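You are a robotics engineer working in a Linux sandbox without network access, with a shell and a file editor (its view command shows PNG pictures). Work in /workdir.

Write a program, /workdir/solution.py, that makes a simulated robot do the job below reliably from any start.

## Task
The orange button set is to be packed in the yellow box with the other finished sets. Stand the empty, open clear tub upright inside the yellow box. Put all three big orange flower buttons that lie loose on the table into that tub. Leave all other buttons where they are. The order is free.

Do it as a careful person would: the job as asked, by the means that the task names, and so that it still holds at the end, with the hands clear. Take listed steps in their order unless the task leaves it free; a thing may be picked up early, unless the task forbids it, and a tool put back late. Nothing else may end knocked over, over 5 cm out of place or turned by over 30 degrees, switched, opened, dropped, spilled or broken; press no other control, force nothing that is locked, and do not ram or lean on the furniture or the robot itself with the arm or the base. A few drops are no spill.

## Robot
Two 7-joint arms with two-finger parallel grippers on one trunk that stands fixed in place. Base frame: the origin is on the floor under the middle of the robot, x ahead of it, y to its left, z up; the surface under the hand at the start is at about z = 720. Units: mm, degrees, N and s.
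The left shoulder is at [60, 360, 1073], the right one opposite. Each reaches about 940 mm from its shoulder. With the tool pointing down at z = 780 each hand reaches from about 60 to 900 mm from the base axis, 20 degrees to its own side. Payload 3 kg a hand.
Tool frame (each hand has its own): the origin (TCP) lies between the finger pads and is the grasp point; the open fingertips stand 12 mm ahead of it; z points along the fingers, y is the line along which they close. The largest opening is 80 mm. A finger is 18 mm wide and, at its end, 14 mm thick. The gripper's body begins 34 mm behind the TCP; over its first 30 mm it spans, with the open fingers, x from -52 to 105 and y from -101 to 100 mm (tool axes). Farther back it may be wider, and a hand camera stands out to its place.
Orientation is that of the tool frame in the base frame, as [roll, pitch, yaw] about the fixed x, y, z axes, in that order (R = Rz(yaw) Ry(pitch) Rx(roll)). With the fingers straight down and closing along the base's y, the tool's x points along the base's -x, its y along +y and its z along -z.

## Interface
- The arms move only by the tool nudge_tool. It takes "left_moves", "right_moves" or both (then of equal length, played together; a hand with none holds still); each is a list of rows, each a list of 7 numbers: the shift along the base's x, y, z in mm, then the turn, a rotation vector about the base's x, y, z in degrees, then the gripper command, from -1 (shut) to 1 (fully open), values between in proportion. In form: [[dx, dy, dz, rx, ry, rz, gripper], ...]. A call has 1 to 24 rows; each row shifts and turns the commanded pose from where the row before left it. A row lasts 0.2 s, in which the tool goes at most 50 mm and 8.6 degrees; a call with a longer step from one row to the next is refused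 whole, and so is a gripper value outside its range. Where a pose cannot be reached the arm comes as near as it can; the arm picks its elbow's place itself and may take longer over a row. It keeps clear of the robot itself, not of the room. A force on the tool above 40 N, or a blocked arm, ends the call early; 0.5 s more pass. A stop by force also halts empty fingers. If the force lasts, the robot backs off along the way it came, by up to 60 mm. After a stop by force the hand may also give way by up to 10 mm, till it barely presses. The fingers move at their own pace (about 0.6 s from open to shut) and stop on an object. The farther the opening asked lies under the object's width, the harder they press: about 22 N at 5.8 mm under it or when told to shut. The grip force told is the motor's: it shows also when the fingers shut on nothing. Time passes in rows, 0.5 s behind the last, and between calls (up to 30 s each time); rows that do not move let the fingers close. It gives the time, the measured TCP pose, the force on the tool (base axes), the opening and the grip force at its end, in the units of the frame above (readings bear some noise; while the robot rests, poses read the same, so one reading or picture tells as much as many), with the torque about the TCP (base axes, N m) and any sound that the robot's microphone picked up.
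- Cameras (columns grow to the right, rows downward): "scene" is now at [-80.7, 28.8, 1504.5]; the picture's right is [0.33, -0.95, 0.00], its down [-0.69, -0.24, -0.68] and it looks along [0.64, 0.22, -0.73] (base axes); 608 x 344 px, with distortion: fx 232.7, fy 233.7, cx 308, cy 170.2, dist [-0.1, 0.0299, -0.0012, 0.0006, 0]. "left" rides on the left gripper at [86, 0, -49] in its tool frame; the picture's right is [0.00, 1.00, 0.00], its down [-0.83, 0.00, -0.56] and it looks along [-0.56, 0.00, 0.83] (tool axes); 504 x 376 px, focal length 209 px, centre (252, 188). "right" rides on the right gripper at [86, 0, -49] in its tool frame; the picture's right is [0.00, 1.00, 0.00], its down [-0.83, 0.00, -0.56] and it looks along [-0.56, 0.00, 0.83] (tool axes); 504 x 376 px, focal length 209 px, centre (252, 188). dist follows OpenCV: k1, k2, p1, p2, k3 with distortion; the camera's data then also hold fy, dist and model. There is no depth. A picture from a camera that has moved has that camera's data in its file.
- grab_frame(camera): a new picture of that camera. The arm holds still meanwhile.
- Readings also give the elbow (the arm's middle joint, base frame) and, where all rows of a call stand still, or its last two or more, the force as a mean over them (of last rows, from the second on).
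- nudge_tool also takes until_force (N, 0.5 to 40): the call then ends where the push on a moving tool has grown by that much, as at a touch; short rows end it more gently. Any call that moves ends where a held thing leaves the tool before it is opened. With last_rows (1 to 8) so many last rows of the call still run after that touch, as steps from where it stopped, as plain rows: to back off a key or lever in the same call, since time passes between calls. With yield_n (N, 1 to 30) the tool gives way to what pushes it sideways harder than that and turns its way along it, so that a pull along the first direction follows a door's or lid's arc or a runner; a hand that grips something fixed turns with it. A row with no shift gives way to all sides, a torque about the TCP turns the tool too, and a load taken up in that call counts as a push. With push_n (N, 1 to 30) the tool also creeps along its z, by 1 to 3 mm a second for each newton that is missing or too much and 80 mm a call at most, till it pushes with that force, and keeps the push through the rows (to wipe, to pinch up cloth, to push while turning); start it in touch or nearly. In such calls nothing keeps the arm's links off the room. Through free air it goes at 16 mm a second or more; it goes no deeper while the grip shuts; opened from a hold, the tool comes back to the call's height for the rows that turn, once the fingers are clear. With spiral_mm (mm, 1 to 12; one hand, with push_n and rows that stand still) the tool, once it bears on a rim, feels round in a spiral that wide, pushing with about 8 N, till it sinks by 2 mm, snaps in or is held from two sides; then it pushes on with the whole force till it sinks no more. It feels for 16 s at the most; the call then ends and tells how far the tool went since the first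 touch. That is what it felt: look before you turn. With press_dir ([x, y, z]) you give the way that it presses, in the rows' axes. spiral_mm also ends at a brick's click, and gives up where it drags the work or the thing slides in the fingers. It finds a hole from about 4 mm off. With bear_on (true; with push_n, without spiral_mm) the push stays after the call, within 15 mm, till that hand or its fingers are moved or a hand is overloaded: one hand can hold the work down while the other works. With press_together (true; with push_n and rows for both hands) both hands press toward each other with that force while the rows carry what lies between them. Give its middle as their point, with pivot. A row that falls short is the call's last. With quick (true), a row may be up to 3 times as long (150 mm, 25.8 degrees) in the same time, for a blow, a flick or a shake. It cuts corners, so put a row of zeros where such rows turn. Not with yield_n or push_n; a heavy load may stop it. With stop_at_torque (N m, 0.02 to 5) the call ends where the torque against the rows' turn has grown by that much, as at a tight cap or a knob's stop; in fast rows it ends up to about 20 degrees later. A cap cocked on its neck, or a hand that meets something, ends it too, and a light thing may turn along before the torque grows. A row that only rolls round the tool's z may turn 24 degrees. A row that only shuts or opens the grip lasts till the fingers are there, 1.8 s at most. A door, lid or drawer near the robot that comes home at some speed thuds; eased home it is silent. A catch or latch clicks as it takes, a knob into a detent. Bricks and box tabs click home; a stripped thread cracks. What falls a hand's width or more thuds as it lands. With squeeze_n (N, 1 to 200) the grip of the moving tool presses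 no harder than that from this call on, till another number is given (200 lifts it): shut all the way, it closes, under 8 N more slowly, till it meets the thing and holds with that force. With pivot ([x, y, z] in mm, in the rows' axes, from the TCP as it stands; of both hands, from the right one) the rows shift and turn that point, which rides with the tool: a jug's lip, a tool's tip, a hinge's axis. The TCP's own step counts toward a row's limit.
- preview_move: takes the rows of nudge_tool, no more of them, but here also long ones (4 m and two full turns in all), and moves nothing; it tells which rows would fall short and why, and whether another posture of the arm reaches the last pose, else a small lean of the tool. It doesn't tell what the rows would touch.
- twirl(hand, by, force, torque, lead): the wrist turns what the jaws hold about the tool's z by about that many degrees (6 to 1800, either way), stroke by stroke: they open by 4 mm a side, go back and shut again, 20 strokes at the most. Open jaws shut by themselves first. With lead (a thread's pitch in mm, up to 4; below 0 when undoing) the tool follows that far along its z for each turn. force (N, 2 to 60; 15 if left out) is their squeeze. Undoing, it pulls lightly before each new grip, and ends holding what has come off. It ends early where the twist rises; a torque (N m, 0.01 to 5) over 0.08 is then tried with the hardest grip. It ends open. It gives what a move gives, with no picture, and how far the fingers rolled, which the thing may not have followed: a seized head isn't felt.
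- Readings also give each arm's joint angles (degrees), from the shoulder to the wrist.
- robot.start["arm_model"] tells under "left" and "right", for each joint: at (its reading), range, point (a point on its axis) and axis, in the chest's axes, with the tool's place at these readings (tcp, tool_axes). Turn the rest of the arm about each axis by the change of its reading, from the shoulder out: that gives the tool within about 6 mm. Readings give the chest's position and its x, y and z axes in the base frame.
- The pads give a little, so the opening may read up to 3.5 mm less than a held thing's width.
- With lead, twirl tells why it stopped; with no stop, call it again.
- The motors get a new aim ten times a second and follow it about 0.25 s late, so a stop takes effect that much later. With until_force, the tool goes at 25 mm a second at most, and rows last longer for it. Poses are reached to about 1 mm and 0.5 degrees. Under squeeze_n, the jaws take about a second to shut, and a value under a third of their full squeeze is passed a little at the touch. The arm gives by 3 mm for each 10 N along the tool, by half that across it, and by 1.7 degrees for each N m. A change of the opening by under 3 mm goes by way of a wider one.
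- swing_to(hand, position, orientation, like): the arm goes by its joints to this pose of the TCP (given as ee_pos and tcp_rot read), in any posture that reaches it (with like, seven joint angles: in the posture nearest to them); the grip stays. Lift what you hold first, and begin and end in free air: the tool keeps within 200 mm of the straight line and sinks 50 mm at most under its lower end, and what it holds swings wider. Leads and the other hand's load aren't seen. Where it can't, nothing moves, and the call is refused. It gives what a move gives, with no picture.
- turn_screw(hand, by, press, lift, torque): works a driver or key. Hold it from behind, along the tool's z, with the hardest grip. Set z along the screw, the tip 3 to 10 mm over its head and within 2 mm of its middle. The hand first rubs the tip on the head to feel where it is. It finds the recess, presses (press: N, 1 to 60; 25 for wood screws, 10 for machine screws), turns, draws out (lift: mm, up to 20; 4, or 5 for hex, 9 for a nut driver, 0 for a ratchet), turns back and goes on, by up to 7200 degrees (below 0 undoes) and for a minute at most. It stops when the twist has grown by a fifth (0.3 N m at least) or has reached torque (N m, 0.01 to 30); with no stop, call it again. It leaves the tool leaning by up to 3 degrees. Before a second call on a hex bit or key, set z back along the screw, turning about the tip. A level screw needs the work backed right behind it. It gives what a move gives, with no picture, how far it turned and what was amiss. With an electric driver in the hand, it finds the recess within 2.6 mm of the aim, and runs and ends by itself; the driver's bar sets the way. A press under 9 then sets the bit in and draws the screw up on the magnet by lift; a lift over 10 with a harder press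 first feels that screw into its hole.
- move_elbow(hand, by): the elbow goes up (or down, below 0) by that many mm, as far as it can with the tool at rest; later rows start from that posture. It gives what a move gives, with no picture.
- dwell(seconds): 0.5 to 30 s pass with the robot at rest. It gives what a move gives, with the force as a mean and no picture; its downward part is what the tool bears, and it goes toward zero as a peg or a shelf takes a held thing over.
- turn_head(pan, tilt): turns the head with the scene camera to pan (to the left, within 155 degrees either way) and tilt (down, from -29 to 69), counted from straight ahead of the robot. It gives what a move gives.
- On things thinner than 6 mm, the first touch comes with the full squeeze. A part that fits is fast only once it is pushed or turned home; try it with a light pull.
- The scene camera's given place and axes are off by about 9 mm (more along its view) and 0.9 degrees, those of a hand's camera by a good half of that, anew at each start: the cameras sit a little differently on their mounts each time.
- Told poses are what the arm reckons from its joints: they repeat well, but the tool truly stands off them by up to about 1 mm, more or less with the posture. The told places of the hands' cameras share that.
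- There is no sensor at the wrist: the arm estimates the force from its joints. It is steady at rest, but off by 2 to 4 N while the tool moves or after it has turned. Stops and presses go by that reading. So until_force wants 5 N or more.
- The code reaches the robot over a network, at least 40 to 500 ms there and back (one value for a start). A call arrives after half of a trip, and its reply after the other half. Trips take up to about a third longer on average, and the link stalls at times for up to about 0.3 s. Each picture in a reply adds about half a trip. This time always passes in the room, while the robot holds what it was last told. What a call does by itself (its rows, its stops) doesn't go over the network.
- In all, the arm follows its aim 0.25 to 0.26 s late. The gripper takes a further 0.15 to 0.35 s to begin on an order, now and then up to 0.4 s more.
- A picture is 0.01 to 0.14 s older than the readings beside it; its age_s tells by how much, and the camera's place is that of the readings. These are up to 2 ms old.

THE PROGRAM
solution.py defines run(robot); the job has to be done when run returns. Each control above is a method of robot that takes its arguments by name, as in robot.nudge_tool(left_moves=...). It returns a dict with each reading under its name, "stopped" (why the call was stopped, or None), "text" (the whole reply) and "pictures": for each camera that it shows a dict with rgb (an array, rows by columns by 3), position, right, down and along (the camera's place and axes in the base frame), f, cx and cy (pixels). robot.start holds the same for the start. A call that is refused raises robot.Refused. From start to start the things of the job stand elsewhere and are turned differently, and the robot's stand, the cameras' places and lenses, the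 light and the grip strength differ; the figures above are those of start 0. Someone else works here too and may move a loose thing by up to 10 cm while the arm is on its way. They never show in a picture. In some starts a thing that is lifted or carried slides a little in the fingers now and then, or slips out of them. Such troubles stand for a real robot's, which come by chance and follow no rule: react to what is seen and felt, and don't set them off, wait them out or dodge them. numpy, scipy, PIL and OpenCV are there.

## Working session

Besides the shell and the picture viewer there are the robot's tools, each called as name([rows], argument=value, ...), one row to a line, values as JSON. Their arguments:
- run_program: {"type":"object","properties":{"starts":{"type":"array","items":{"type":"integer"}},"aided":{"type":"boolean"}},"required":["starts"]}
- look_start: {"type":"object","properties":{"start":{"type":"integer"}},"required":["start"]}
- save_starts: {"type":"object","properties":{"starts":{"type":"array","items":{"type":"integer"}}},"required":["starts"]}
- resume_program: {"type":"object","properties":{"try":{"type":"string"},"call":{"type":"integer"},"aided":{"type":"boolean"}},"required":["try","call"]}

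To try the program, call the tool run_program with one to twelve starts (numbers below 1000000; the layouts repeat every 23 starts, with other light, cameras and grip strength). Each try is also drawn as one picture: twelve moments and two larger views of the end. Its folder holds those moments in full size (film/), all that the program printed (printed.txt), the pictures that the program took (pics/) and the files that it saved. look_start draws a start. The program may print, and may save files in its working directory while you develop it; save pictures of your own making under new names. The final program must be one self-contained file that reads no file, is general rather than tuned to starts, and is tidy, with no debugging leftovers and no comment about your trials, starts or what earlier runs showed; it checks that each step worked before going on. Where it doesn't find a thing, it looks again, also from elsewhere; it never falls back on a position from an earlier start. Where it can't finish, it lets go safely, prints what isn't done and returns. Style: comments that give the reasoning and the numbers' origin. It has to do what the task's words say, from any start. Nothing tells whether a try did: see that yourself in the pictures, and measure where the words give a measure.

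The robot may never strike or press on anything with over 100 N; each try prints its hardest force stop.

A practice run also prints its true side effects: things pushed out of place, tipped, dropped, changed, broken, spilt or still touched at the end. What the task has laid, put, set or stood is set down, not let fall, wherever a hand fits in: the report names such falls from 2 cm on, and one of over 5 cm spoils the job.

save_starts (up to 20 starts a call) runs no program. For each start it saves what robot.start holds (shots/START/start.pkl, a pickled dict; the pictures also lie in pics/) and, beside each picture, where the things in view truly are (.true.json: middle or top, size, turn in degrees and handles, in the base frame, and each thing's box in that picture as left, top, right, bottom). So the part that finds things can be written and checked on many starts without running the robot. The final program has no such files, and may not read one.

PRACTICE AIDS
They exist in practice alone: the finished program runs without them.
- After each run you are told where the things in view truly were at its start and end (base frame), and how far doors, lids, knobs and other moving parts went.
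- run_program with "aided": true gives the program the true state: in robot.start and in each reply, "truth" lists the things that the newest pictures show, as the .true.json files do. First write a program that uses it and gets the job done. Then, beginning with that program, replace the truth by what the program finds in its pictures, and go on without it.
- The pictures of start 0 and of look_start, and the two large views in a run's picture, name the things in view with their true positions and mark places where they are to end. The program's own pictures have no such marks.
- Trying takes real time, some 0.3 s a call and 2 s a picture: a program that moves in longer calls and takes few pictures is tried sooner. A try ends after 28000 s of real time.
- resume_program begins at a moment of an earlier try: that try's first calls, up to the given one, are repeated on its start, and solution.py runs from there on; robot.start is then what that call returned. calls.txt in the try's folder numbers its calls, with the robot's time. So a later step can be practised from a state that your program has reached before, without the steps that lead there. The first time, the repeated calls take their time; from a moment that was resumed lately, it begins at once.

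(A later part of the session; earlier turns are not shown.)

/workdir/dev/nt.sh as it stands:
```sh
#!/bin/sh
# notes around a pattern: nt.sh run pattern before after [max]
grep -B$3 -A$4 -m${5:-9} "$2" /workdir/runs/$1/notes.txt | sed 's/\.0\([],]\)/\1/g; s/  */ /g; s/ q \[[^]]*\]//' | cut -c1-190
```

run_program(starts=[0,1,3,22,2,5,8,10], aided=true)

```text
start 0: the program ran to its end; ended at 215 s after 106 calls; force stops 1, the hardest at 40 N; side effects: none; picture: runs/017_start0/film.png
truly, at the start (base frame, mm): sorting tub middle [369.0, -98.0, 740.0], turned -171.0 degrees; yellow box top [642.0, 171.0, 722.0], turned -86.0 degrees; 20 mm spare flower button middle [481.0, -192.0, 722.0], turned -166.0 degrees; 20 mm spare flower button middle [486.0, -126.0, 722.0], turned -66.0 degrees; yellow box middle [642.0, 171.0, 761.0], turned -86.0 degrees; silver button bag middle [636.0, 159.0, 732.0], its own corners [[684.0, 151.0, 730.0], [665.0, 197.0, 743.0], [593.0, 169.0, 736.0], [612.0, 123.0, 724.0]], 100% lying open; 12 mm domed button middle [633.0, 164.0, 732.0], turned -77.0 degrees; 12 mm button middle [596.0, 185.0, 729.0], turned -59.0 degrees; 12 mm button middle [607.0, 182.0, 729.0], turned -59.0 degrees; 12 mm button middle [600.0, 172.0, 729.0], turned -75.0 degrees; 18 mm spare button middle [530.0, -240.0, 722.0], turned -90.0 degrees; 12 mm button middle [603.0, 195.0, 727.0], turned -52.0 degrees; grey button bag middle [612.0, 168.0, 727.0], its own corners [[622.0, 216.0, 724.0], [574.0, 199.0, 732.0], [600.0, 126.0, 727.0], [648.0, 143.0, 722.0]], 100% lying open; orange button bag middle [632.0, 183.0, 728.0], its own corners [[680.0, 177.0, 722.0], [658.0, 224.0, 726.0], [589.0, 191.0, 734.0], [610.0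, 144.0, 729.0]], 100% lying open; 12 mm domed button middle [642.0, 156.0, 729.0], turned -77.0 degrees; 12 mm button middle [614.0, 198.0, 725.0], turned -74.0 degrees
truly, at the end (base frame, mm): sorting tub middle [643.0, 182.0, 755.0], turned -86.0 degrees; yellow box top [642.0, 171.0, 722.0], turned -86.0 degrees; 20 mm spare flower button middle [650.0, 196.0, 739.0], turned -134.0 degrees; 20 mm spare flower button middle [632.0, 181.0, 738.0], turned 137.0 degrees; 20 mm spare flower button middle [649.0, 165.0, 739.0], turned -65.0 degrees; 15 mm domed button middle [635.0, -489.0, 727.0], turned -26.0 degrees; 15 mm button middle [648.0, -476.0, 730.0], turned 48.0 degrees; 12.5 mm button middle [616.0, -343.0, 722.0], turned -50.0 degrees; 15 mm flower button middle [681.0, -477.0, 731.0], turned -61.0 degrees; mixed button tub middle [693.0, -467.0, 745.0], turned -93.0 degrees; 15 mm button middle [681.0, -436.0, 730.0], turned 103.0 degrees; 12.5 mm button middle [642.0, -362.0, 722.0], turned -90.0 degrees; mixed button tub lid middle [697.0, -463.0, 723.0], turned -93.0 degrees; 18 mm spare button middle [530.0, -240.0, 722.0], turned -90.0 degrees; 15 mm domed button middle [737.0, -454.0, 729.0], turned 10.0 degrees; 12 mm button middle [584.0, 191.0, 724.0], turned -67.0 degrees
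Looking again, as the left hand lost what it held
Done.
t 215.0 pics 28

start 1: the program ran to its end; ended at 194 s after 89 calls; force stops 0; side effects: none; picture: runs/017_start1/film.png
truly, at the start (base frame, mm): sorting tub middle [348.0, -41.0, 740.0], turned -13.0 degrees; yellow box top [668.0, 104.0, 722.0], turned -87.0 degrees; 20 mm spare flower button middle [532.0, -426.0, 722.0], turned -25.0 degrees; 20 mm spare flower button middle [378.0, 168.0, 722.0], turned -175.0 degrees; 20 mm spare flower button middle [441.0, -252.0, 722.0], turned -136.0 degrees; yellow box middle [668.0, 104.0, 761.0], turned -87.0 degrees; pink button bag middle [626.0, 100.0, 724.0], its own corners [[607.0, 146.0, 725.0], [577.0, 104.0, 727.0], [640.0, 59.0, 723.0], [670.0, 101.0, 723.0]], 100% lying open; 15 mm flower button middle [601.0, -484.0, 733.0], turned -57.0 degrees; grey button bag middle [638.0, 102.0, 727.0], its own corners [[649.0, 150.0, 724.0], [600.0, 133.0, 732.0], [625.0, 60.0, 727.0], [674.0, 77.0, 722.0]], 100% lying open; 12.5 mm button middle [571.0, -434.0, 722.0], turned -70.0 degrees; 12.5 mm button middle [566.0, -393.0, 722.0], turned -50.0 degrees; 12.5 mm button middle [592.0, -412.0, 722.0], turned -90.0 degrees; empty zip bag middle [618.0, -19.0, 723.0], its own corners [[595.0, 25.0, 720.0], [569.0, -20.0, 721.0], [636.0, -59.0, 723.0], [663.0, -14.0, 723.0]], 100% lying open; empty zip bag middle [612.0, -26.0, 722.0], its own corners [[566.0, -10.0, 720.0], [577.0, -61.0, 721.0], [653.0, -43.0, 723.0], [642.0, 7.0, 723.0]], 100% lying open; 12.5 mm domed button middle [593.0, -498.0, 727.0], turned 167.0 degrees; 12.5 mm domed button middle [604.0, -504.0, 730.0], turned 135.0 degrees
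truly, at the end (base frame, mm): sorting tub middle [668.0, 119.0, 754.0], turned -87.0 degrees; yellow box top [668.0, 104.0, 722.0], turned -87.0 degrees; 20 mm spare flower button middle [656.0, 135.0, 737.0], turned -30.0 degrees; 20 mm spare flower button middle [673.0, 138.0, 739.0], turned -175.0 degrees; 20 mm spare flower button middle [660.0, 100.0, 738.0], turned -139.0 degrees; 15 mm flower button middle [601.0, -484.0, 733.0], turned -57.0 degrees; 12.5 mm button middle [571.0, -434.0, 722.0], turned -70.0 degrees; 15 mm domed button middle [585.0, -539.0, 727.0], turned -26.0 degrees; 15 mm button middle [598.0, -526.0, 730.0], turned 48.0 degrees; 12.5 mm domed button middle [604.0, -504.0, 730.0], turned 135.0 degrees; 12.5 mm button middle [566.0, -393.0, 722.0], turned -50.0 degrees; 15 mm flower button middle [619.0, -513.0, 733.0], turned -81.0 degrees; 12.5 mm button middle [592.0, -412.0, 722.0], turned -90.0 degrees; 15 mm button middle [631.0, -486.0, 730.0], turned 103.0 degrees; mixed button tub middle [643.0, -517.0, 745.0], turned -93.0 degrees; 15 mm flower button middle [631.0, -527.0, 731.0], turned -61.0 degrees
Done.
t 193.7 pics 23

start 3: the program ran to its end; ended at 146 s after 87 calls; force stops 0; side effects: none; picture: runs/017_start3/film.png
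truly, at the start (base frame, mm): sorting tub middle [417.0, 14.0, 740.0], turned -111.0 degrees; yellow box top [590.0, 170.0, 722.0], turned 94.0 degrees; yellow box middle [590.0, 170.0, 761.0], turned 94.0 degrees; unzipped bag middle [649.0, -227.0, 721.0], its own corners [[669.0, -182.0, 721.0], [617.0, -189.0, 720.0], [628.0, -266.0, 721.0], [679.0, -259.0, 721.0]], 100% lying open; 12 mm domed button middle [573.0, 191.0, 729.0], turned 104.0 degrees; 12 mm domed button middle [584.0, 195.0, 727.0], turned 103.0 degrees; 12.5 mm button middle [566.0, -343.0, 722.0], turned -50.0 degrees; 12 mm domed button middle [595.0, 199.0, 727.0], turned 125.0 degrees; 12 mm button middle [544.0, 179.0, 731.0], turned 91.0 degrees; silver button bag middle [596.0, 182.0, 732.0], its own corners [[548.0, 191.0, 730.0], [567.0, 145.0, 743.0], [639.0, 172.0, 736.0], [620.0, 219.0, 724.0]], 100% lying open; 12 mm domed button middle [579.0, 181.0, 730.0], turned 106.0 degrees; 12 mm button middle [555.0, 176.0, 731.0], turned 93.0 degrees; 12 mm domed button middle [601.0, 189.0, 729.0], turned 101.0 degrees; 12 mm domed button middle [590.0, 186.0, 729.0], turned 103.0 degrees; 12.5 mm button middle [592.0, -362.0, 722.0], turned -90.0 degrees; 12 mm button middle [540.0, 168.0, 733.0], turned 104.0 degrees
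truly, at the end (base frame, mm): sorting tub middle [594.0, 157.0, 755.0], turned -86.0 degrees; yellow box top [590.0, 170.0, 722.0], turned 94.0 degrees; 20 mm spare flower button middle [600.0, 172.0, 738.0], turned 162.0 degrees; 20 mm spare flower button middle [583.0, 156.0, 739.0], turned 111.0 degrees; 20 mm spare flower button middle [601.0, 141.0, 737.0], turned 158.0 degrees; 15 mm domed button middle [585.0, -489.0, 727.0], turned -26.0 degrees; 15 mm button middle [598.0, -476.0, 730.0], turned 48.0 degrees; 15 mm flower button middle [601.0, -434.0, 733.0], turned -57.0 degrees; 12.5 mm domed button middle [604.0, -454.0, 730.0], turned 135.0 degrees; 15 mm flower button middle [619.0, -463.0, 733.0], turned -81.0 degrees; 12.5 mm button middle [571.0, -384.0, 722.0], turned -70.0 degrees; 15 mm flower button middle [631.0, -477.0, 731.0], turned -61.0 degrees; mixed button tub middle [643.0, -467.0, 745.0], turned -93.0 degrees; 15 mm button middle [631.0, -436.0, 730.0], turned 103.0 degrees; 12.5 mm button middle [566.0, -343.0, 722.0], turned -50.0 degrees; 12.5 mm button middle [592.0, -362.0, 722.0], turned -90.0 degrees
Done.
t 146.0 pics 22

start 22: the program ran to its end; ended at 286 s after 144 calls; force stops 0; side effects: none; picture: runs/017_start22/film.png
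truly, at the start (base frame, mm): sorting tub middle [379.0, -224.0, 740.0], turned -26.0 degrees; yellow box top [668.0, 154.0, 722.0], turned -87.0 degrees; 20 mm spare flower button middle [706.0, -206.0, 722.0], turned -131.0 degrees; 20 mm spare flower button middle [389.0, 169.0, 722.0], turned -173.0 degrees; 20 mm spare flower button middle [476.0, -105.0, 722.0], turned 75.0 degrees; 12.5 mm button middle [566.0, -343.0, 722.0], turned -50.0 degrees; 12.5 mm button middle [592.0, -362.0, 722.0], turned -90.0 degrees; 12.5 mm button middle [571.0, -384.0, 722.0], turned -70.0 degrees; 15 mm flower button middle [601.0, -434.0, 733.0], turned -57.0 degrees; 12.5 mm flower button middle [587.0, -437.0, 728.0], turned -12.0 degrees; 15 mm flower button middle [622.0, -436.0, 729.0], turned -51.0 degrees; 12.5 mm button middle [610.0, -443.0, 729.0], turned -85.0 degrees; 15 mm button middle [631.0, -436.0, 730.0], turned 103.0 degrees; 12.5 mm domed button middle [593.0, -448.0, 727.0], turned 167.0 degrees; 12.5 mm domed button middle [604.0, -454.0, 730.0], turned 135.0 degrees; 12.5 mm flower button middle [586.0, -458.0, 728.0], turned -63.0 degrees
truly, at the end (base frame, mm): sorting tub middle [666.0, 169.0, 754.0], turned -87.0 degrees; yellow box top [668.0, 154.0, 722.0], turned -87.0 degrees; 20 mm spare flower button middle [675.0, 169.0, 739.0], turned 174.0 degrees; 20 mm spare flower button middle [660.0, 153.0, 738.0], turned 174.0 degrees; 20 mm spare flower button middle [658.0, 183.0, 737.0], turned 78.0 degrees; 15 mm domed button middle [585.0, -489.0, 727.0], turned -26.0 degrees; 15 mm button middle [598.0, -476.0, 730.0], turned 48.0 degrees; 15 mm flower button middle [601.0, -434.0, 733.0], turned -57.0 degrees; 12.5 mm domed button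 middle [604.0, -454.0, 730.0], turned 135.0 degrees; 15 mm flower button middle [618.0, -463.0, 733.0], turned -81.0 degrees; 12.5 mm button middle [571.0, -384.0, 722.0], turned -70.0 degrees; 15 mm flower button middle [631.0, -477.0, 731.0], turned -61.0 degrees; mixed button tub middle [643.0, -467.0, 745.0], turned -93.0 degrees; 15 mm button middle [631.0, -436.0, 730.0], turned 103.0 degrees; 12.5 mm button middle [566.0, -343.0, 722.0], turned -50.0 degrees; 12.5 mm button middle [592.0, -362.0, 722.0], turned -90.0 degrees
Looking again, as the tub could not be aimed at
Done.
t 285.4 pics 40

start 2: the program ran to its end; ended at 298 s after 151 calls; force stops 0; side effects: none; picture: runs/017_start2/film.png
truly, at the start (base frame, mm): sorting tub middle [275.0, 5.0, 740.0], turned -178.0 degrees; yellow box top [668.0, 154.0, 722.0], turned -87.0 degrees; 20 mm spare flower button middle [487.0, -101.0, 722.0], turned -6.0 degrees; 20 mm spare flower button middle [457.0, -58.0, 722.0], turned -4.0 degrees; yellow box middle [668.0, 154.0, 761.0], turned -87.0 degrees; 12 mm button middle [694.0, 175.0, 734.0], turned -62.0 degrees; 12 mm button middle [706.0, 170.0, 735.0], turned -72.0 degrees; 12 mm button middle [630.0, 179.0, 727.0], turned -53.0 degrees; 12 mm button middle [622.0, 169.0, 729.0], turned -60.0 degrees; 12 mm button middle [634.0, 166.0, 729.0], turned -59.0 degrees; 12 mm button middle [641.0, 182.0, 725.0], turned -75.0 degrees; 12 mm domed button middle [669.0, 152.0, 732.0], turned -78.0 degrees; orange button bag middle [658.0, 167.0, 728.0], its own corners [[706.0, 161.0, 722.0], [685.0, 207.0, 726.0], [615.0, 175.0, 734.0], [636.0, 128.0, 729.0]], 100% lying open; 12 mm button middle [645.0, 170.0, 727.0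], turned -86.0 degrees; 12 mm domed button middle [659.0, 148.0, 732.0], turned -78.0 degrees; silver button bag middle [661.0, 143.0, 732.0], its own corners [[710.0, 135.0, 731.0], [690.0, 181.0, 744.0], [619.0, 153.0, 736.0], [638.0, 107.0, 724.0]], 100% lying open
truly, at the end (base frame, mm): sorting tub middle [668.0, 167.0, 754.0], turned -87.0 degrees; yellow box top [668.0, 154.0, 722.0], turned -87.0 degrees; 20 mm spare flower button middle [660.0, 169.0, 738.0], turned 159.0 degrees; 20 mm spare flower button middle [678.0, 151.0, 739.0], turned 159.0 degrees; 20 mm spare flower button middle [677.0, 181.0, 738.0], turned -140.0 degrees; 15 mm domed button middle [585.0, -489.0, 727.0], turned -26.0 degrees; 15 mm button middle [598.0, -476.0, 730.0], turned 48.0 degrees; 15 mm flower button middle [601.0, -434.0, 733.0], turned -57.0 degrees; 12.5 mm domed button middle [604.0, -454.0, 730.0], turned 135.0 degrees; 15 mm flower button middle [615.0, -474.0, 730.0], turned 102.0 degrees; 15 mm flower button middle [619.0, -463.0, 733.0], turned -81.0 degrees; 12.5 mm button middle [571.0, -384.0, 722.0], turned -70.0 degrees; 12.5 mm button middle [631.0, -458.0, 733.0], turned 28.0 degrees; 15 mm flower button middle [631.0, -477.0, 731.0], turned -61.0 degrees; mixed button tub middle [643.0, -467.0, 745.0], turned -93.0 degrees; 15 mm button middle [631.0, -436.0, 730.0], turned 103.0 degrees
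Looking again, as the right hand lost what it held
Looking again, as the right hand lost what it held
Looking again, as the fingers did not get hold of a button
Done.
t 298.2 pics 40

start 5: the program ran to its end; ended at 182 s after 87 calls; force stops 0; side effects: none; picture: runs/017_start5/film.png
truly, at the start (base frame, mm): sorting tub middle [357.0, 5.0, 740.0], turned -69.0 degrees; yellow box top [671.0, 165.0, 722.0], turned 97.0 degrees; 20 mm spare flower button middle [500.0, -214.0, 722.0], turned 39.0 degrees; 20 mm spare flower button middle [422.0, -91.0, 722.0], turned 109.0 degrees; 20 mm spare flower button middle [559.0, 12.0, 722.0], turned 104.0 degrees; 18 mm spare button middle [530.0, -240.0, 722.0], turned -90.0 degrees; yellow box middle [671.0, 165.0, 761.0], turned 97.0 degrees; green button bag middle [624.0, 162.0, 732.0], its own corners [[652.0, 122.0, 738.0], [673.0, 168.0, 729.0], [601.0, 199.0, 726.0], [581.0, 153.0, 736.0]], 100% lying open; mint button bag middle [630.0, 157.0, 729.0], its own corners [[603.0, 198.0, 723.0], [581.0, 152.0, 732.0], [651.0, 118.0, 734.0], [673.0, 165.0, 729.0]], 100% lying open; black button bag middle [629.0, 141.0, 726.0], its own corners [[590.0, 171.0, 724.0], [585.0, 119.0, 726.0], [662.0, 111.0, 729.0], [667.0, 163.0, 727.0]], 100% lying open; silver button bag middle [677.0, 177.0, 732.0], its own corners [[628.0, 183.0, 730.0], [649.0, 138.0, 743.0], [720.0, 170.0, 736.0], [698.0, 215.0, 724.0]], 100% lying open; orange button bag middle [682.0, 153.0, 728.0], its own corners [[633.0, 156.0, 722.0], [658.0, 111.0, 726.0], [725.0, 148.0, 734.0], [701.0, 193.0, 729.0]], 100% lying open; 15 mm flower button middle [651.0, -434.0, 733.0], turned -57.0 degrees; unzipped bag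 middle [699.0, -227.0, 721.0], its own corners [[719.0, -182.0, 721.0], [667.0, -189.0, 720.0], [678.0, -266.0, 721.0], [729.0, -259.0, 721.0]], 100% lying open; grey button bag middle [701.0, 169.0, 727.0], its own corners [[693.0, 121.0, 724.0], [740.0, 141.0, 732.0], [711.0, 212.0, 727.0], [663.0, 192.0, 722.0]], 100% lying open; pink button bag middle [713.0, 172.0, 724.0], its own corners [[735.0, 128.0, 724.0], [762.0, 172.0, 727.0], [696.0, 213.0, 723.0], [669.0, 168.0, 723.0]], 100% lying open
truly, at the end (base frame, mm): sorting tub middle [673.0, 151.0, 754.0], turned -82.0 degrees; yellow box top [671.0, 165.0, 722.0], turned 97.0 degrees; 20 mm spare flower button middle [663.0, 167.0, 739.0], turned 28.0 degrees; 20 mm spare flower button middle [667.0, 138.0, 738.0], turned 112.0 degrees; 20 mm spare flower button middle [682.0, 153.0, 738.0], turned 101.0 degrees; 15 mm domed button middle [635.0, -489.0, 727.0], turned -26.0 degrees; 15 mm button middle [648.0, -476.0, 730.0], turned 48.0 degrees; mixed button tub middle [693.0, -467.0, 745.0], turned -93.0 degrees; mixed button tub lid middle [697.0, -463.0, 723.0], turned -93.0 degrees; 18 mm spare button middle [530.0, -240.0, 722.0], turned -90.0 degrees; 12 mm flower button middle [611.0, 181.0, 725.0], turned 125.0 degrees; 12 mm flower button middle [605.0, 172.0, 727.0], turned 116.0 degrees; 12 mm button middle [625.0, 174.0, 731.0], turned 85.0 degrees; 12 mm flower button middle [617.0, 166.0, 727.0], turned 95.0 degrees; 12 mm domed button middle [653.0, 185.0, 730.0], turned 107.0 degrees; 12 mm flower button middle [607.0, 160.0, 729.0], turned 123.0 degrees
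Done.
t 181.6 pics 22

start 8: the program ran to its end; ended at 164 s after 87 calls; force stops 0; side effects: none; picture: runs/017_start8/film.png
truly, at the start (base frame, mm): sorting tub middle [370.0, -137.0, 740.0], turned -93.0 degrees; yellow box top [718.0, 154.0, 722.0], turned -87.0 degrees; 20 mm spare flower button middle [519.0, -204.0, 722.0], turned 147.0 degrees; 20 mm spare flower button middle [305.0, 175.0, 722.0], turned -55.0 degrees; 20 mm spare flower button middle [488.0, -203.0, 722.0], turned -132.0 degrees; yellow box middle [718.0, 154.0, 761.0], turned -87.0 degrees; 12 mm button middle [672.0, 169.0, 729.0], turned -60.0 degrees; 12 mm button middle [680.0, 179.0, 727.0], turned -53.0 degrees; 12 mm button middle [661.0, 175.0, 724.0], turned -68.0 degrees; 12 mm button middle [684.0, 165.0, 729.0], turned -59.0 degrees; 12 mm button middle [653.0, 165.0, 724.0], turned -81.0 degrees; 12 mm button middle [676.0, 155.0, 729.0], turned -75.0 degrees; 12 mm button middle [691.0, 182.0, 725.0], turned -75.0 degrees; 12 mm button middle [664.0, 158.0, 724.0], turned -89.0 degrees; 12 mm button middle [653.0, 153.0, 724.0], turned -69.0 degrees; 12 mm button middle [695.0, 170.0, 727.0], turned -86.0 degrees
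truly, at the end (base frame, mm): sorting tub middle [718.0, 168.0, 754.0], turned -86.0 degrees; yellow box top [718.0, 154.0, 722.0], turned -87.0 degrees; 20 mm spare flower button middle [727.0, 168.0, 738.0], turned 90.0 degrees; 20 mm spare flower button middle [708.0, 183.0, 737.0], turned -121.0 degrees; 20 mm spare flower button middle [710.0, 151.0, 738.0], turned -161.0 degrees; 15 mm domed button middle [635.0, -489.0, 727.0], turned -26.0 degrees; 15 mm button middle [648.0, -476.0, 730.0], turned 48.0 degrees; 12.5 mm button middle [621.0, -384.0, 722.0], turned -70.0 degrees; 15 mm flower button middle [668.0, -463.0, 733.0], turned -81.0 degrees; 12.5 mm button middle [616.0, -343.0, 722.0], turned -50.0 degrees; 15 mm flower button middle [681.0, -477.0, 731.0], turned -61.0 degrees; mixed button tub middle [693.0, -467.0, 745.0], turned -93.0 degrees; 15 mm button middle [681.0, -436.0, 730.0], turned 103.0 degrees; mixed button tub lid middle [697.0, -463.0, 723.0], turned -93.0 degrees; 18 mm spare button middle [530.0, -240.0, 722.0], turned -90.0 degrees; unzipped bag middle [699.0, -227.0, 721.0], its own corners [[719.0, -182.0, 721.0], [667.0, -189.0, 720.0], [678.0, -266.0, 721.0], [729.0, -259.0, 721.0]], 100% lying open
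Done.
t 164.1 pics 22

start 10: the program ran to its end; ended at 187 s after 89 calls; force stops 0; side effects: none; picture: runs/017_start10/film.png
truly, at the start (base frame, mm): sorting tub middle [298.0, -37.0, 740.0], turned -4.0 degrees; yellow box top [668.0, 154.0, 722.0], turned -87.0 degrees; 20 mm spare flower button middle [474.0, -171.0, 722.0], turned 135.0 degrees; 20 mm spare flower button middle [254.0, 218.0, 722.0], turned -117.0 degrees; 20 mm spare flower button middle [587.0, -217.0, 722.0], turned -103.0 degrees; unzipped bag middle [649.0, -227.0, 721.0], its own corners [[669.0, -182.0, 721.0], [617.0, -189.0, 720.0], [628.0, -266.0, 721.0], [679.0, -259.0, 721.0]], 100% lying open; 12.5 mm button middle [566.0, -343.0, 722.0], turned -50.0 degrees; 12.5 mm button middle [592.0, -362.0, 722.0], turned -90.0 degrees; 12.5 mm button middle [571.0, -384.0, 722.0], turned -70.0 degrees; 18 mm spare button middle [480.0, -240.0, 722.0], turned -90.0 degrees; 15 mm flower button middle [601.0, -434.0, 733.0], turned -57.0 degrees; 15 mm button middle [631.0, -436.0, 730.0], turned 103.0 degrees; 15 mm flower button middle [658.0, -438.0, 732.0], turned 6.0 degrees; 15 mm flower button middle [622.0, -436.0, 729.0], turned -51.0 degrees; 12.5 mm flower button middle [587.0, -437.0, 728.0], turned -12.0 degrees; 15 mm button middle [641.0, -448.0, 732.0], turned -117.0 degrees
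truly, at the end (base frame, mm): sorting tub middle [671.0, 164.0, 755.0], turned 96.0 degrees; yellow box top [668.0, 154.0, 722.0], turned -87.0 degrees; 20 mm spare flower button middle [677.0, 181.0, 739.0], turned -140.0 degrees; 20 mm spare flower button middle [662.0, 165.0, 738.0], turned 42.0 degrees; 20 mm spare flower button middle [680.0, 151.0, 739.0], turned 13.0 degrees; 15 mm domed button middle [585.0, -489.0, 727.0], turned -26.0 degrees; 15 mm button middle [598.0, -476.0, 730.0], turned 48.0 degrees; 15 mm flower button middle [601.0, -434.0, 733.0], turned -57.0 degrees; 12.5 mm domed button middle [604.0, -454.0, 730.0], turned 135.0 degrees; 15 mm flower button middle [618.0, -463.0, 733.0], turned -81.0 degrees; 12.5 mm button middle [571.0, -384.0, 722.0], turned -70.0 degrees; 15 mm flower button middle [631.0, -477.0, 731.0], turned -61.0 degrees; mixed button tub middle [643.0, -467.0, 745.0], turned -93.0 degrees; 15 mm button middle [631.0, -436.0, 730.0], turned 103.0 degrees; 12.5 mm button middle [566.0, -343.0, 722.0], turned -50.0 degrees; 12.5 mm button middle [592.0, -362.0, 722.0], turned -90.0 degrees
Done.
t 186.4 pics 22
```

```bash
cd /workdir; mkdir -p backup; cat src/[0-5]_*.py > backup/v017.py; grep -n "stopped in row" runs/017_start0/notes.txt runs/015_start9/notes.txt | grep -v "changed\|change " | cut -c1-200; echo; for s in 0 1 3 22 2 5 8 10; do echo == $s; grep -E "check_grip" runs/017_start$s/notes.txt | tail -1 | sed 's/  */ /g' | cut -c1-200; grep -E "look .* (inspect_tub|stand_tub)" runs/017_start$s/notes.txt | tail -3 | sed -n '1p;3p' | sed 's/ B .*//; s/  */ /g'; grep see_tub runs/017_start$s/notes.txt | tail -1| sed 's/  */ /g'; done; dev/nt.sh 017_start22 "could not be aimed" 18 0 | sed 's/ B .*//'
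```

```text
runs/017_start0/notes.txt:44:  61.2       left [ 406.6   -2.6  778.4 -136.     0.    -0.1] w 0.0 q [ 15  29  26 134 -34  23 -65] stopped in row 9 (left hand): the held thing left the tool;  
runs/017_start0/notes.txt:71:  96.4       right [ 480.  -191.8  732.    59.9    0.2    0. ] w 36.6 q [ 10  30   8 141 -24  10 -20] stopped in row 12 (right hand): the force on the tool passed 
runs/015_start9/notes.txt:116: 163.6       right [ 328.8 -213.3  733.9   49.8    8.2   -0.1] w 37.7 q [-10  25  25 157 -66  17  29] stopped in row 12 (right hand): the force on the tool passed 

== 0
 192.3 < check_grip (Fit(pose=array([ 639.2, 187.8, 812.1, -176.9, -1. , -1.5]), score=0.7724250043728135), array([ 641.2, 185.3, 816.4, -176.5, 0.5, -0.2]))
 192.3 look 25 stand_tub_in_box left T tub [([643.0, 184.0, 830.0], 4.0, 2, [808.0, 851.0])]
 208.0 look 27 inspect_tub left T tub [([643.0, 182.0, 755.0], 4.0, 2, [733.0, 777.0])]
 208.0 < see_tub True [643.5 183. 737.4 183.8 1.7 -4.2] tilt 4.5 [0.79, 0.79, 0.45]
== 1
 169.2 < check_grip (Fit(pose=array([665.8, 120.3, 814.8, 1.6, 2.2, -0.5]), score=0.7929669137436242), array([667.4, 118.7, 816.5, 3.4, -0.2, -0.3]))
 169.2 look 20 stand_tub_in_box left T tub [([669.0, 119.0, 832.0], 3.0, 1, [811.0, 854.0])]
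 186.4 look 22 inspect_tub left T tub [([668.0, 119.0, 754.0], 3.0, 3, [731.0, 778.0])]
 186.4 < see_tub True [667.8 118.3 737.1 3.4 -1.6 -1.3] tilt 2.1 [0.79, 0.46, 0.45]
== 3
 126.1 < check_grip (Fit(pose=array([ 589.7, 160.1, 818.8, -177.6, -1.8, 0.4]), score=0.7532172831428264), array([ 591.6, 157.2, 816.1, -176.4, 0.1, -0.1]))
 126.1 look 19 stand_tub_in_box left T tub [([593.0, 159.0, 836.0], 4.0, 1, [815.0, 857.0])]
 139.4 look 21 inspect_tub left T tub [([594.0, 157.0, 755.0], 4.0, 3, [731.0, 778.0])]
 139.4 < see_tub True [593.4 156.7 736.1 184. -3.6 -3.2] tilt 4.8 [0.77, 0.51, 0.42]
== 22
 259.7 < check_grip (Fit(pose=array([663.7, 171.2, 818.2, 2.1, 1.3, -0.5]), score=0.7408628744780016), array([666.2, 168.2, 816.7, 2.9, -0.1, -0.2]))
 259.7 look 37 stand_tub_in_box left T tub [([667.0, 169.0, 836.0], 3.0, 1, [815.0, 856.0])]
 277.6 look 39 inspect_tub left T tub [([666.0, 169.0, 754.0], 3.0, 3, [730.0, 778.0])]
 277.6 < see_tub True [667. 169. 736. 4. -2.3 -0. ] tilt 2.3 [0.77, 0.53, 0.41]
== 2
 274.3 < check_grip (Fit(pose=array([ 665.6, 169.2, 817.9, -178.7, -2.2, 0.2]), score=0.8015434792504001), array([ 667.5, 168.6, 816.9, -176.9, 0.2, 0. ]))
 274.3 look 37 stand_tub_in_box left T tub [([669.0, 167.0, 835.0], 3.0, 1, [815.0, 856.0])]
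 287.6 look 39 inspect_tub left T tub [([668.0, 167.0, 754.0], 3.0, 2, [732.0, 777.0])]
 287.6 < see_tub True [668.8 166.5 735.9 182.8 1.4 -1.4] tilt 1.9 [0.85, 0.51, 0.45]
== 5
 156.6 < check_grip (Fit(pose=array([669.2, 156. , 817.1, 5.1, 1.4, -0.4]), score=0.7571260802595927), array([670.6, 153.3, 816.7, 7. , -0.1, 0. ]))
 156.6 look 19 stand_tub_in_box left T tub [([672.0, 154.0, 836.0], 7.0, 1, [815.0, 857.0])]
 173.6 look 21 inspect_tub left T tub [([673.0, 151.0, 754.0], 8.0, 3, [731.0, 777.0])]
 173.6 < see_tub True [673.4 152.5 735.7 8.2 2.2 3. ] tilt 3.7 [0.74, 0.51, 0.48]
== 8
 144.1 < check_grip (Fit(pose=array([715.8, 169.4, 818. , 2.3, 1.4, -0.1]), score=0.782657388899867), array([717.6, 168. , 817.1, 3.5, -0.3, 0.2]))
 144.1 look 19 stand_tub_in_box left T tub [([719.0, 167.0, 836.0], 3.0, 1, [815.0, 857.0])]
 158.2 look 21 inspect_tub left T tub [([718.0, 168.0, 754.0], 4.0, 3, [731.0, 778.0])]
 158.2 < see_tub True [717.8 168. 735.9 3. -1.3 -1.2] tilt 1.8 [0.82, 0.48, 0.43]
== 10
 160.7 < check_grip (Fit(pose=array([ 664.2, 175.4, 819.7, -178.9, -3.1, -0.1]), score=0.7840058393444352), array([ 667.2, 168.8, 816.8, -176.6, 0.3, 0.2]))
 160.7 look 19 stand_tub_in_box left T tub [([668.0, 171.0, 836.0], 3.0, 1, [815.0, 857.0])]
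 176.5 look 21 inspect_tub left T tub [([671.0, 164.0, 755.0], 6.0, 2, [733.0, 777.0])]
 176.5 < see_tub True [671.9 164.6 737.1 186.2 2.1 -3.1] tilt 3.7 [0.84, 0.58, 0.55]
 126.3 < see_tub False [382.4 55.7 720. 57. 0. 0. ] tilt 0.0 [0.6, 0.25, 0.24]
 129.3 left [402.2 43.2 890.2 -32.9 14.9 0.1] w 18.1 
 129.3 look 20 put_button left T tub [([382, 55, 740], 58, 0, [720, 760])]
 129.3 < see_tub True [382.4 55.7 720. 57.6 0. 0. ] tilt 0.0 [0.76, 0.76, 0.46]
 131.4 left [402.3 43.2 890.1 -32.9 14.9 0.1] w 17.9 
 133.2 left [365.8 57. 778.4 -32.2 0.2 0.2] w 18.1 
 133.2 look 21 put_button left T tub [([382, 55, 740], 58, 0, [720, 760])]
 133.2 < see_tub False [382.4 55.7 720. 57.6 0. 0. ] tilt 0.0 [0.57, 0.25, 0.23]
 136.2 left [401.9 43.2 890.7 -32.5 14.7 -0.2] w 18.1 
 136.2 look 22 put_button left T tub [([382, 55, 740], 58, 0, [720, 760])]
 136.2 < see_tub True [382.4 55.4 720. 57.3 0. 0. ] tilt 0.0 [0.8, 0.8, 0.47]
 138.3 left [401.9 43.1 890.6 -32.6 15.1 0. ] w 17.9 
 140.1 left [365.5 56.8 779.2 -32.6 -0.4 0.1] w 18.1 
 140.1 look 23 put_button left T tub [([382, 55, 740], 58, 0, [720, 760])]
 140.1 < see_tub False [382.4 55.4 720. 57.3 0. 0. ] tilt 0.0 [0.6, 0.28, 0.24]
 142.9 left [402.2 43.1 890.6 -32.5 15.4 -0.1] w 18.1 
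 142.9 look 24 put_button left T tub [([382, 55, 740], 58, 0, [720, 760])]
 142.9 < see_tub True [382.8 55.8 720. 57.4 0. 0. ] tilt 0.0 [0.77, 0.77, 0.46]
 142.9 ! put_button the tub could not be aimed at
```

```bash
cd /workdir; grep -n -i "stop\|force" runs/017_start0/calls.txt | head; grep -c . runs/017_start0/calls.txt; grep -n "stopped in row" runs/017_start0/notes.txt | sed 's/  */ /g' | cut -c1-200;  grep -n "stopped in row" runs/015_start9/notes.txt | sed 's/  */ /g' | cut -c1-200
```

```text
106
39: 53.6 left [397.3 144.4 732.2 -79.8 0.1 0.1] w 35.6 q [ 23 27 4 150 -28 4 -26] stopped in row 13 (left hand): the force on the tool changed 
44: 61.2 left [ 406.6 -2.6 778.4 -136. 0. -0.1] w 0.0 q [ 15 29 26 134 -34 23 -65] stopped in row 9 (left hand): the held thing left the tool; 
71: 96.4 right [ 480. -191.8 732. 59.9 0.2 0. ] w 36.6 q [ 10 30 8 141 -24 10 -20] stopped in row 12 (right hand): the force on the tool passed 
94: 124.3 right [ 485.1 -126.5 731.9 90. 0.1 0.1] w 36.0 q [ 14 33 10 135 -25 14 -43] stopped in row 13 (right hand): the force on the tool change 
116: 152.3 right [406.4 87.1 732. 89.5 0. 0. ] w 35.6 q [ 38 40 12 119 -21 23 -23] stopped in row 13 (right hand): the force on the tool change 
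40: 58.5 right [ 356. -129.7 732.2 109.9 0. 0. ] w 36.5 q [ 23 26 4 152 -47 3 -36] stopped in row 13 (right hand): the force on the tool change 
71: 105.0 right [400.9 72.6 732.2 89.8 0.1 0. ] w 36.0 q [ 7 50 41 118 -60 35 1] stopped in row 12 (right hand): the force on the tool change 
94: 135.0 right [ 286.2 -127.7 732.8 89.9 4.1 -0.1] w 35.5 q [ -4 30 33 154 -82 20 18] stopped in row 11 (right hand): the force on the tool change 
116: 163.6 right [ 328.8 -213.3 733.9 49.8 8.2 -0.1] w 37.7 q [-10 25 25 157 -66 17 29] stopped in row 12 (right hand): the force on the tool passed 
```

```bash
cd /workdir; sed -n 44,52p runs/017_start0/calls.txt; sed -n 66,74p runs/017_start0/notes.txt | cut -c1-150; cat > solution.py <<'EOF'
def run(robot):
    s = robot.start
    print(s["right_ee_pos"], s["right_gripper_width"])
    g = 2 * 36 / 80 - 1
    d = s["right_ee_pos"][2] - 737
    rows = [[0, 0, -d / 4, 0, 0, 0, g]] * 4 + [[0, 0, -1, 0, 0, 0, g]] * 8
    for k in range(14):
        r = robot.nudge_tool(right_moves=rows, until_force=7.0)
        print(k, r["right_ee_pos"], r["right_gripper_width"], r["right_wrist_force"], r["stopped"] and r["stopped"][:200])
        if r["stopped"] and "passed" in r["stopped"]: print(r["text"][:900])
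        r = robot.nudge_tool(right_moves=[[0, 0, 757 - r["right_ee_pos"][2], 0, 0, 0, g]])
        d = r["right_ee_pos"][2] - 737
        rows = [[0, 0, -d / 4, 0, 0, 0, g]] * 4 + [[0, 0, -1, 0, 0, 0, g]] * 8
EOF
```

```text
44 93.3 s nudge_tool
45 96.4 s nudge_tool
46 97.4 s nudge_tool
47 99.4 s nudge_tool
48 100.5 s nudge_tool
49 102.9 s nudge_tool
50 103.2 s grab_frame
51 104.9 s nudge_tool
52 108.1 s nudge_tool
  87.2 < plan_pick (232, 'right', array([406. ,  88.5, 732. ,  90. ,   0. ,   0. ]))
  87.2 > pick_button
  91.8       right [ 480.7 -191.4  792.2   59.9    0.1    0. ] w 36.6 q [  3  20  15 145 -18  17 -25]  
  91.8   look 15 pick_button right T tub [([369.0, -98.0, 740.0], -81.0, 0, [720.0, 760.0])] B [[481.0, -192.0, 722.0], [406.0, 88.0, 722.0], [486.0, 
  93.3       right [ 480.3 -192.1  757.6   59.9    0.1    0. ] w 36.6 q [  7  26  11 143 -22  13 -22]  
  96.4       right [ 480.  -191.8  732.    59.9    0.2    0. ] w 36.6 q [ 10  30   8 141 -24  10 -20] stopped in row 12 (right hand): the force on the
  97.4       right [ 480.  -191.8  732.1   59.9    0.2    0. ] w 36.6 q [ 10  30   8 141 -24  10 -20]  
  99.4       right [ 480.1 -191.8  732.3   59.9    0.1    0.1] w 17.8 q [ 10  30   8 141 -24  10 -20]  
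  99.4 > put_button
```

resume_program(try="017_start0", call=44)

```text
start 0: the program ran to its end; ended at 154 s after 28 calls; force stops 2, the hardest at 40 N; side effects: none; picture: runs/018_start0/film.png
truly, at the start (base frame, mm): sorting tub middle [369.0, -98.0, 740.0], turned -171.0 degrees; yellow box top [642.0, 171.0, 722.0], turned -86.0 degrees; 20 mm spare flower button middle [481.0, -192.0, 722.0], turned -166.0 degrees; 20 mm spare flower button middle [486.0, -126.0, 722.0], turned -66.0 degrees; yellow box middle [642.0, 171.0, 761.0], turned -86.0 degrees; silver button bag middle [636.0, 159.0, 732.0], its own corners [[684.0, 151.0, 730.0], [665.0, 197.0, 743.0], [593.0, 169.0, 736.0], [612.0, 123.0, 724.0]], 100% lying open; 12 mm domed button middle [633.0, 164.0, 732.0], turned -77.0 degrees; 12 mm button middle [596.0, 185.0, 729.0], turned -59.0 degrees; 12 mm button middle [607.0, 182.0, 729.0], turned -59.0 degrees; 12 mm button middle [600.0, 172.0, 729.0], turned -75.0 degrees; 18 mm spare button middle [530.0, -240.0, 722.0], turned -90.0 degrees; 12 mm button middle [603.0, 195.0, 727.0], turned -52.0 degrees; grey button bag middle [612.0, 168.0, 727.0], its own corners [[622.0, 216.0, 724.0], [574.0, 199.0, 732.0], [600.0, 126.0, 727.0], [648.0, 143.0, 722.0]], 100% lying open; orange button bag middle [632.0, 183.0, 728.0], its own corners [[680.0, 177.0, 722.0], [658.0, 224.0, 726.0], [589.0, 191.0, 734.0], [610.0, 144.0, 729.0]], 100% lying open; 12 mm domed button middle [642.0, 156.0, 729.0], turned -77.0 degrees; 12 mm button middle [614.0, 198.0, 725.0], turned -74.0 degrees
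truly, at the end (base frame, mm): sorting tub middle [369.0, -98.0, 740.0], turned -171.0 degrees; yellow box top [642.0, 171.0, 722.0], turned -86.0 degrees; 20 mm spare flower button middle [481.0, -192.0, 722.0], turned -166.0 degrees; 20 mm spare flower button middle [406.0, 88.0, 722.0], turned 132.0 degrees; 20 mm spare flower button middle [486.0, -126.0, 722.0], turned -66.0 degrees; 18 mm spare button middle [530.0, -240.0, 722.0], turned -90.0 degrees; unzipped bag middle [699.0, -227.0, 721.0], its own corners [[719.0, -182.0, 721.0], [667.0, -189.0, 720.0], [678.0, -266.0, 721.0], [729.0, -259.0, 721.0]], 100% lying open; empty zip bag middle [696.0, -42.0, 721.0], its own corners [[651.0, -61.0, 721.0], [694.0, -91.0, 721.0], [738.0, -27.0, 721.0], [696.0, 3.0, 724.0]], 100% lying open; empty zip bag middle [662.0, 24.0, 722.0], its own corners [[616.0, 40.0, 720.0], [627.0, -11.0, 721.0], [703.0, 6.0, 723.0], [692.0, 57.0, 723.0]], 100% lying open; empty zip bag middle [668.0, 31.0, 723.0], its own corners [[645.0, 75.0, 720.0], [619.0, 30.0, 721.0], [686.0, -9.0, 723.0], [713.0, 36.0, 723.0]], 100% lying open; empty zip bag middle [688.0, 32.0, 721.0], its own corners [[691.0, 81.0, 721.0], [646.0, 56.0, 720.0], [682.0, -12.0, 721.0], [728.0, 12.0, 721.0]], 100% lying open; empty zip bag middle [705.0, 35.0, 721.0], its own corners [[659.0, 18.0, 720.0], [700.0, -14.0, 720.0], [747.0, 48.0, 720.0], [706.0, 80.0, 721.0]], 100% lying open; empty zip bag middle [732.0, 1.0, 725.0], its own corners [[735.0, -48.0, 721.0], [777.0, -18.0, 722.0], [732.0, 45.0, 727.0], [690.0, 15.0, 726.0]], 100% lying open; empty zip bag middle [769.0, -54.0, 721.0], its own corners [[723.0, -72.0, 721.0], [764.0, -103.0, 722.0], [811.0, -41.0, 721.0], [770.0, -9.0, 722.0]], 100%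 lying open; empty zip bag middle [719.0, 34.0, 723.0], its own corners [[705.0, 81.0, 722.0], [671.0, 42.0, 725.0], [730.0, -9.0, 722.0], [764.0, 30.0, 721.0]], 100% lying open; empty zip bag middle [733.0, 31.0, 725.0], its own corners [[720.0, 79.0, 724.0], [684.0, 41.0, 726.0], [741.0, -13.0, 723.0], [777.0, 25.0, 722.0]], 100% lying open
.2, -120.1]
right_wrist_force: [-0.5, -0.5, 0.8]
right_moment: [0.1, 0.0, -0.14]
right_gripper_width: 36.6
right_gripper_force: 0.0
right_joint angles: [9.3, 30.2, 7.8, 141.1, -24.5, 9.9, -19.6]
right_elbow: [285.1, -312.0, 1305.0]
right joints allow a turn about the tool's z of: [200.0, -220.0]
chest position: [-0.1, -0.0, 1072.8]
chest axes: [[1.0, 0.0, -0.0001], [0.0, 1.0, 0.0], [0.0001, 0.0, 1.0]]
head pan, tilt: [19.0, 47.2]
stops so far: 1, the hardest at 40 N
stopped in row 11 (right hand): the force on the tool passed its limit
9 [480.1, -191.9, 731.9] 36.6 [-0.6, -0.6, 1.7] stopped in row 12 (right hand): the force on the tool changed by as much as was asked; the commanded pose now lies on the row's line, as far along as the tool got
10 [480.0, -192.4, 731.9] 36.6 [-0.3, -0.3, 1.9] stopped in row 12 (right hand): the force on the tool passed its limit at 40 N (the readings are from after the stop); the commanded pose is now the measured one
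t: 139.6
left_ee_pos: [459.5, 479.7, 1000.3]
left_tcp_rot: [-179.9, 0.1, 180.0]
left_wrist_force: [1.2, 2.9, -2.1]
left_moment: [-0.09, 0.15, -0.5]
left_gripper_width: 79.9
left_gripper_force: 0.0
left_joint angles: [-20.8, -17.1, 4.1, 148.4, 1.7, 48.6, -18.1]
left_elbow: [49.1, 349.0, 1399.1]
right_ee_pos: [480.0, -192.4, 731.9]
right_tcp_rot: [-180.0, -0.2, -120.1]
right_wrist_force: [-0.3, -0.3, 1.9]
right_moment: [0.18, -0.03, -0.03]
right_gripper_width: 36.6
right_gripper_force: 0.1
right_joint angles: [9.2, 30.2, 7.9, 141.2, -24.7, 9.8, -19.5]
right_elbow: [285.0, -312.0, 1305.1]
right joints allow a turn about the tool's z of: [200.0, -220.0]
chest position: [-0.2, -0.0, 1072.8]
chest axes: [[1.0, 0.0, 0.0], [0.0, 1.0, 0.0], [0.0, 0.0, 1.0]]
head pan, tilt: [19.0, 47.2]
stops so far: 2, the hardest at 40 N
stopped in row 12 (right hand): the force on the tool passed its limit at 4
11 [479.5, -192.4, 731.8] 36.6 [1.2, -1.3, 2.3] stopped in row 12 (right hand): the force on the tool changed by as much as was asked; the commanded pose now lies on the row's line, as far along as the tool got
12 [480.2, -191.9, 731.8] 36.6 [-1.4, -0.7, 1.5] stopped in row 12 (right hand): the force on the tool changed by as much as was asked; the commanded pose now lies on the row's line, as far along as the tool got
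13 [480.0, -192.3, 731.8] 36.6 [-0.7, -0.4, 1.2] stopped in row 12 (right hand): the force on the tool changed by as much as was asked; the commanded pose now lies on the row's line, as far along as the tool got
```

```bash
cd /workdir; cat > solution.py <<'EOF'
import numpy as np
def run(robot):
    r = robot.start
    g = 2 * 36 / 80 - 1
    def go(z, step, **k):
        nonlocal r
        d = z - r["right_ee_pos"][2]; n = int(np.ceil(abs(d) / step))
        r = robot.nudge_tool(right_moves=[[0, 0, d / n, 0, 0, 0, g]] * n, **k)
        return r["right_ee_pos"][2], r["right_wrist_force"][2], (r["stopped"] or "")[:64].replace("(right hand): the force on the tool", "")
    for step, depth, uf in [(0.4, 731, 0), (0.4, 730, 0), (0.4, 729, 0), (1, 730, 0), (1, 729, 0)] + [(0.4, 729, 6)] * 10:
        go(736, 8); z0 = r["right_ee_pos"][2]
        print(step, depth, z0, go(depth, step, **({"until_force": uf} if uf else {})), go(r["right_ee_pos"][2] + 0.7, 1)[:2])
EOF
```

```text
(no output)
```

resume_program(try="017_start0", call=44)

```text
start 0: the program ran to its end; ended at 175 s after 45 calls; force stops 2, the hardest at 40 N; side effects: none; picture: runs/019_start0/film.png
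truly, at the start (base frame, mm): sorting tub middle [369.0, -98.0, 740.0], turned -171.0 degrees; yellow box top [642.0, 171.0, 722.0], turned -86.0 degrees; 20 mm spare flower button middle [481.0, -192.0, 722.0], turned -166.0 degrees; 20 mm spare flower button middle [486.0, -126.0, 722.0], turned -66.0 degrees; yellow box middle [642.0, 171.0, 761.0], turned -86.0 degrees; silver button bag middle [636.0, 159.0, 732.0], its own corners [[684.0, 151.0, 730.0], [665.0, 197.0, 743.0], [593.0, 169.0, 736.0], [612.0, 123.0, 724.0]], 100% lying open; 12 mm domed button middle [633.0, 164.0, 732.0], turned -77.0 degrees; 12 mm button middle [596.0, 185.0, 729.0], turned -59.0 degrees; 12 mm button middle [607.0, 182.0, 729.0], turned -59.0 degrees; 12 mm button middle [600.0, 172.0, 729.0], turned -75.0 degrees; 18 mm spare button middle [530.0, -240.0, 722.0], turned -90.0 degrees; 12 mm button middle [603.0, 195.0, 727.0], turned -52.0 degrees; grey button bag middle [612.0, 168.0, 727.0], its own corners [[622.0, 216.0, 724.0], [574.0, 199.0, 732.0], [600.0, 126.0, 727.0], [648.0, 143.0, 722.0]], 100% lying open; orange button bag middle [632.0, 183.0, 728.0], its own corners [[680.0, 177.0, 722.0], [658.0, 224.0, 726.0], [589.0, 191.0, 734.0], [610.0, 144.0, 729.0]], 100% lying open; 12 mm domed button middle [642.0, 156.0, 729.0], turned -77.0 degrees; 12 mm button middle [614.0, 198.0, 725.0], turned -74.0 degrees
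truly, at the end (base frame, mm): sorting tub middle [369.0, -98.0, 740.0], turned -171.0 degrees; yellow box top [642.0, 171.0, 722.0], turned -86.0 degrees; 20 mm spare flower button middle [481.0, -192.0, 722.0], turned -166.0 degrees; 20 mm spare flower button middle [486.0, -126.0, 722.0], turned -66.0 degrees; 18 mm spare button middle [530.0, -240.0, 722.0], turned -90.0 degrees; unzipped bag middle [699.0, -227.0, 721.0], its own corners [[719.0, -182.0, 721.0], [667.0, -189.0, 720.0], [678.0, -266.0, 721.0], [729.0, -259.0, 721.0]], 100% lying open; empty zip bag middle [696.0, -42.0, 721.0], its own corners [[651.0, -61.0, 721.0], [694.0, -91.0, 721.0], [738.0, -27.0, 721.0], [696.0, 3.0, 724.0]], 100% lying open; empty zip bag middle [662.0, 24.0, 722.0], its own corners [[616.0, 40.0, 720.0], [627.0, -11.0, 721.0], [703.0, 6.0, 723.0], [692.0, 57.0, 723.0]], 100% lying open; empty zip bag middle [668.0, 31.0, 723.0], its own corners [[645.0, 75.0, 720.0], [619.0, 30.0, 721.0], [686.0, -9.0, 723.0], [713.0, 36.0, 723.0]], 100% lying open; empty zip bag middle [688.0, 32.0, 721.0], its own corners [[691.0, 81.0, 721.0], [646.0, 56.0, 720.0], [682.0, -12.0, 721.0], [728.0, 12.0, 721.0]], 100% lying open; empty zip bag middle [705.0, 35.0, 721.0], its own corners [[659.0, 18.0, 720.0], [700.0, -14.0, 720.0], [747.0, 48.0, 720.0], [706.0, 80.0, 721.0]], 100% lying open; empty zip bag middle [732.0, 1.0, 725.0], its own corners [[735.0, -48.0, 721.0], [777.0, -18.0, 722.0], [732.0, 45.0, 727.0], [690.0, 15.0, 726.0]], 100% lying open; empty zip bag middle [769.0, -54.0, 721.0], its own corners [[723.0, -72.0, 721.0], [764.0, -103.0, 722.0], [811.0, -41.0, 721.0], [770.0, -9.0, 722.0]], 100% lying open; empty zip bag middle [719.0, 34.0, 723.0], its own corners [[705.0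, 81.0, 722.0], [671.0, 42.0, 725.0], [730.0, -9.0, 722.0], [764.0, 30.0, 721.0]], 100% lying open; empty zip bag middle [733.0, 31.0, 725.0], its own corners [[720.0, 79.0, 724.0], [684.0, 41.0, 726.0], [741.0, -13.0, 723.0], [777.0, 25.0, 722.0]], 100% lying open; empty zip bag middle [738.0, 33.0, 721.0], its own corners [[709.0, -7.0, 722.0], [761.0, -11.0, 720.0], [766.0, 67.0, 720.0], [715.0, 71.0, 722.0]], 100% lying open
0.4 731 735.1 (731.9, 4.8, '') (731.9, 2.1)
0.4 730 735.4 (732.1, 6.3, '') (732.1, 4.4)
0.4 729 734.9 (731.8, 8.8, '') (731.8, 6.1)
1 730 734.3 (731.9, 7.1, '') (731.9, 6.8)
1 729 734.0 (731.9, 9.5, '') (731.8, 8.4)
0.4 729 733.8 (732.0, 0.0, 'stopped in row 7  passed its ') (733.0, -1.2)
0.4 729 735.3 (732.0, 1.0, 'stopped in row 15  changed by') (733.2, 0.4)
0.4 729 735.1 (731.8, 0.8, 'stopped in row 14  changed by') (733.2, -1.3)
0.4 729 735.0 (732.0, 1.7, 'stopped in row 15  changed by') (733.0, 1.0)
0.4 729 735.2 (732.0, 3.6, 'stopped in row 15  changed by') (732.3, 0.6)
0.4 729 736.3 (732.2, 0.0, 'stopped in row 16  changed by') (733.1, 0.4)
0.4 729 735.4 (731.8, 1.8, 'stopped in row 15  changed by') (733.0, 1.2)
0.4 729 735.4 (731.9, 1.9, 'stopped in row 15  changed by') (733.1, 1.0)
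0.4 729 735.0 (731.9, -0.5, 'stopped in row 12  passed its') (733.0, -0.8)
0.4 729 736.1 (732.0, 1.9, 'stopped in row 15  changed by') (733.0, 1.6)
```

```bash
cd /workdir; cat > solution.py <<'EOF'
import numpy as np
def run(robot):
    r = robot.start
    g = 2 * 36 / 80 - 1
    def go(d, step, **k):
        nonlocal r
        n = int(np.ceil(abs(d) / step))
        r = robot.nudge_tool(right_moves=[[0, 0, d / n, 0, 0, 0, g]] * n, **k)
        return r["right_ee_pos"][2], r["right_wrist_force"][2], (r["stopped"] or "")[:64].replace("(right hand): the force on the tool", "")
    go(737 - r["right_ee_pos"][2], 8)
    for k in range(36):
        z0 = r["right_ee_pos"][2]
        a = go(730.5 - z0, 1.0)
        print(z0, a, end="; ")
        go(737 - (a[0] if a[2] else 730.5), 8)
EOF
```

```text
(no output)
```

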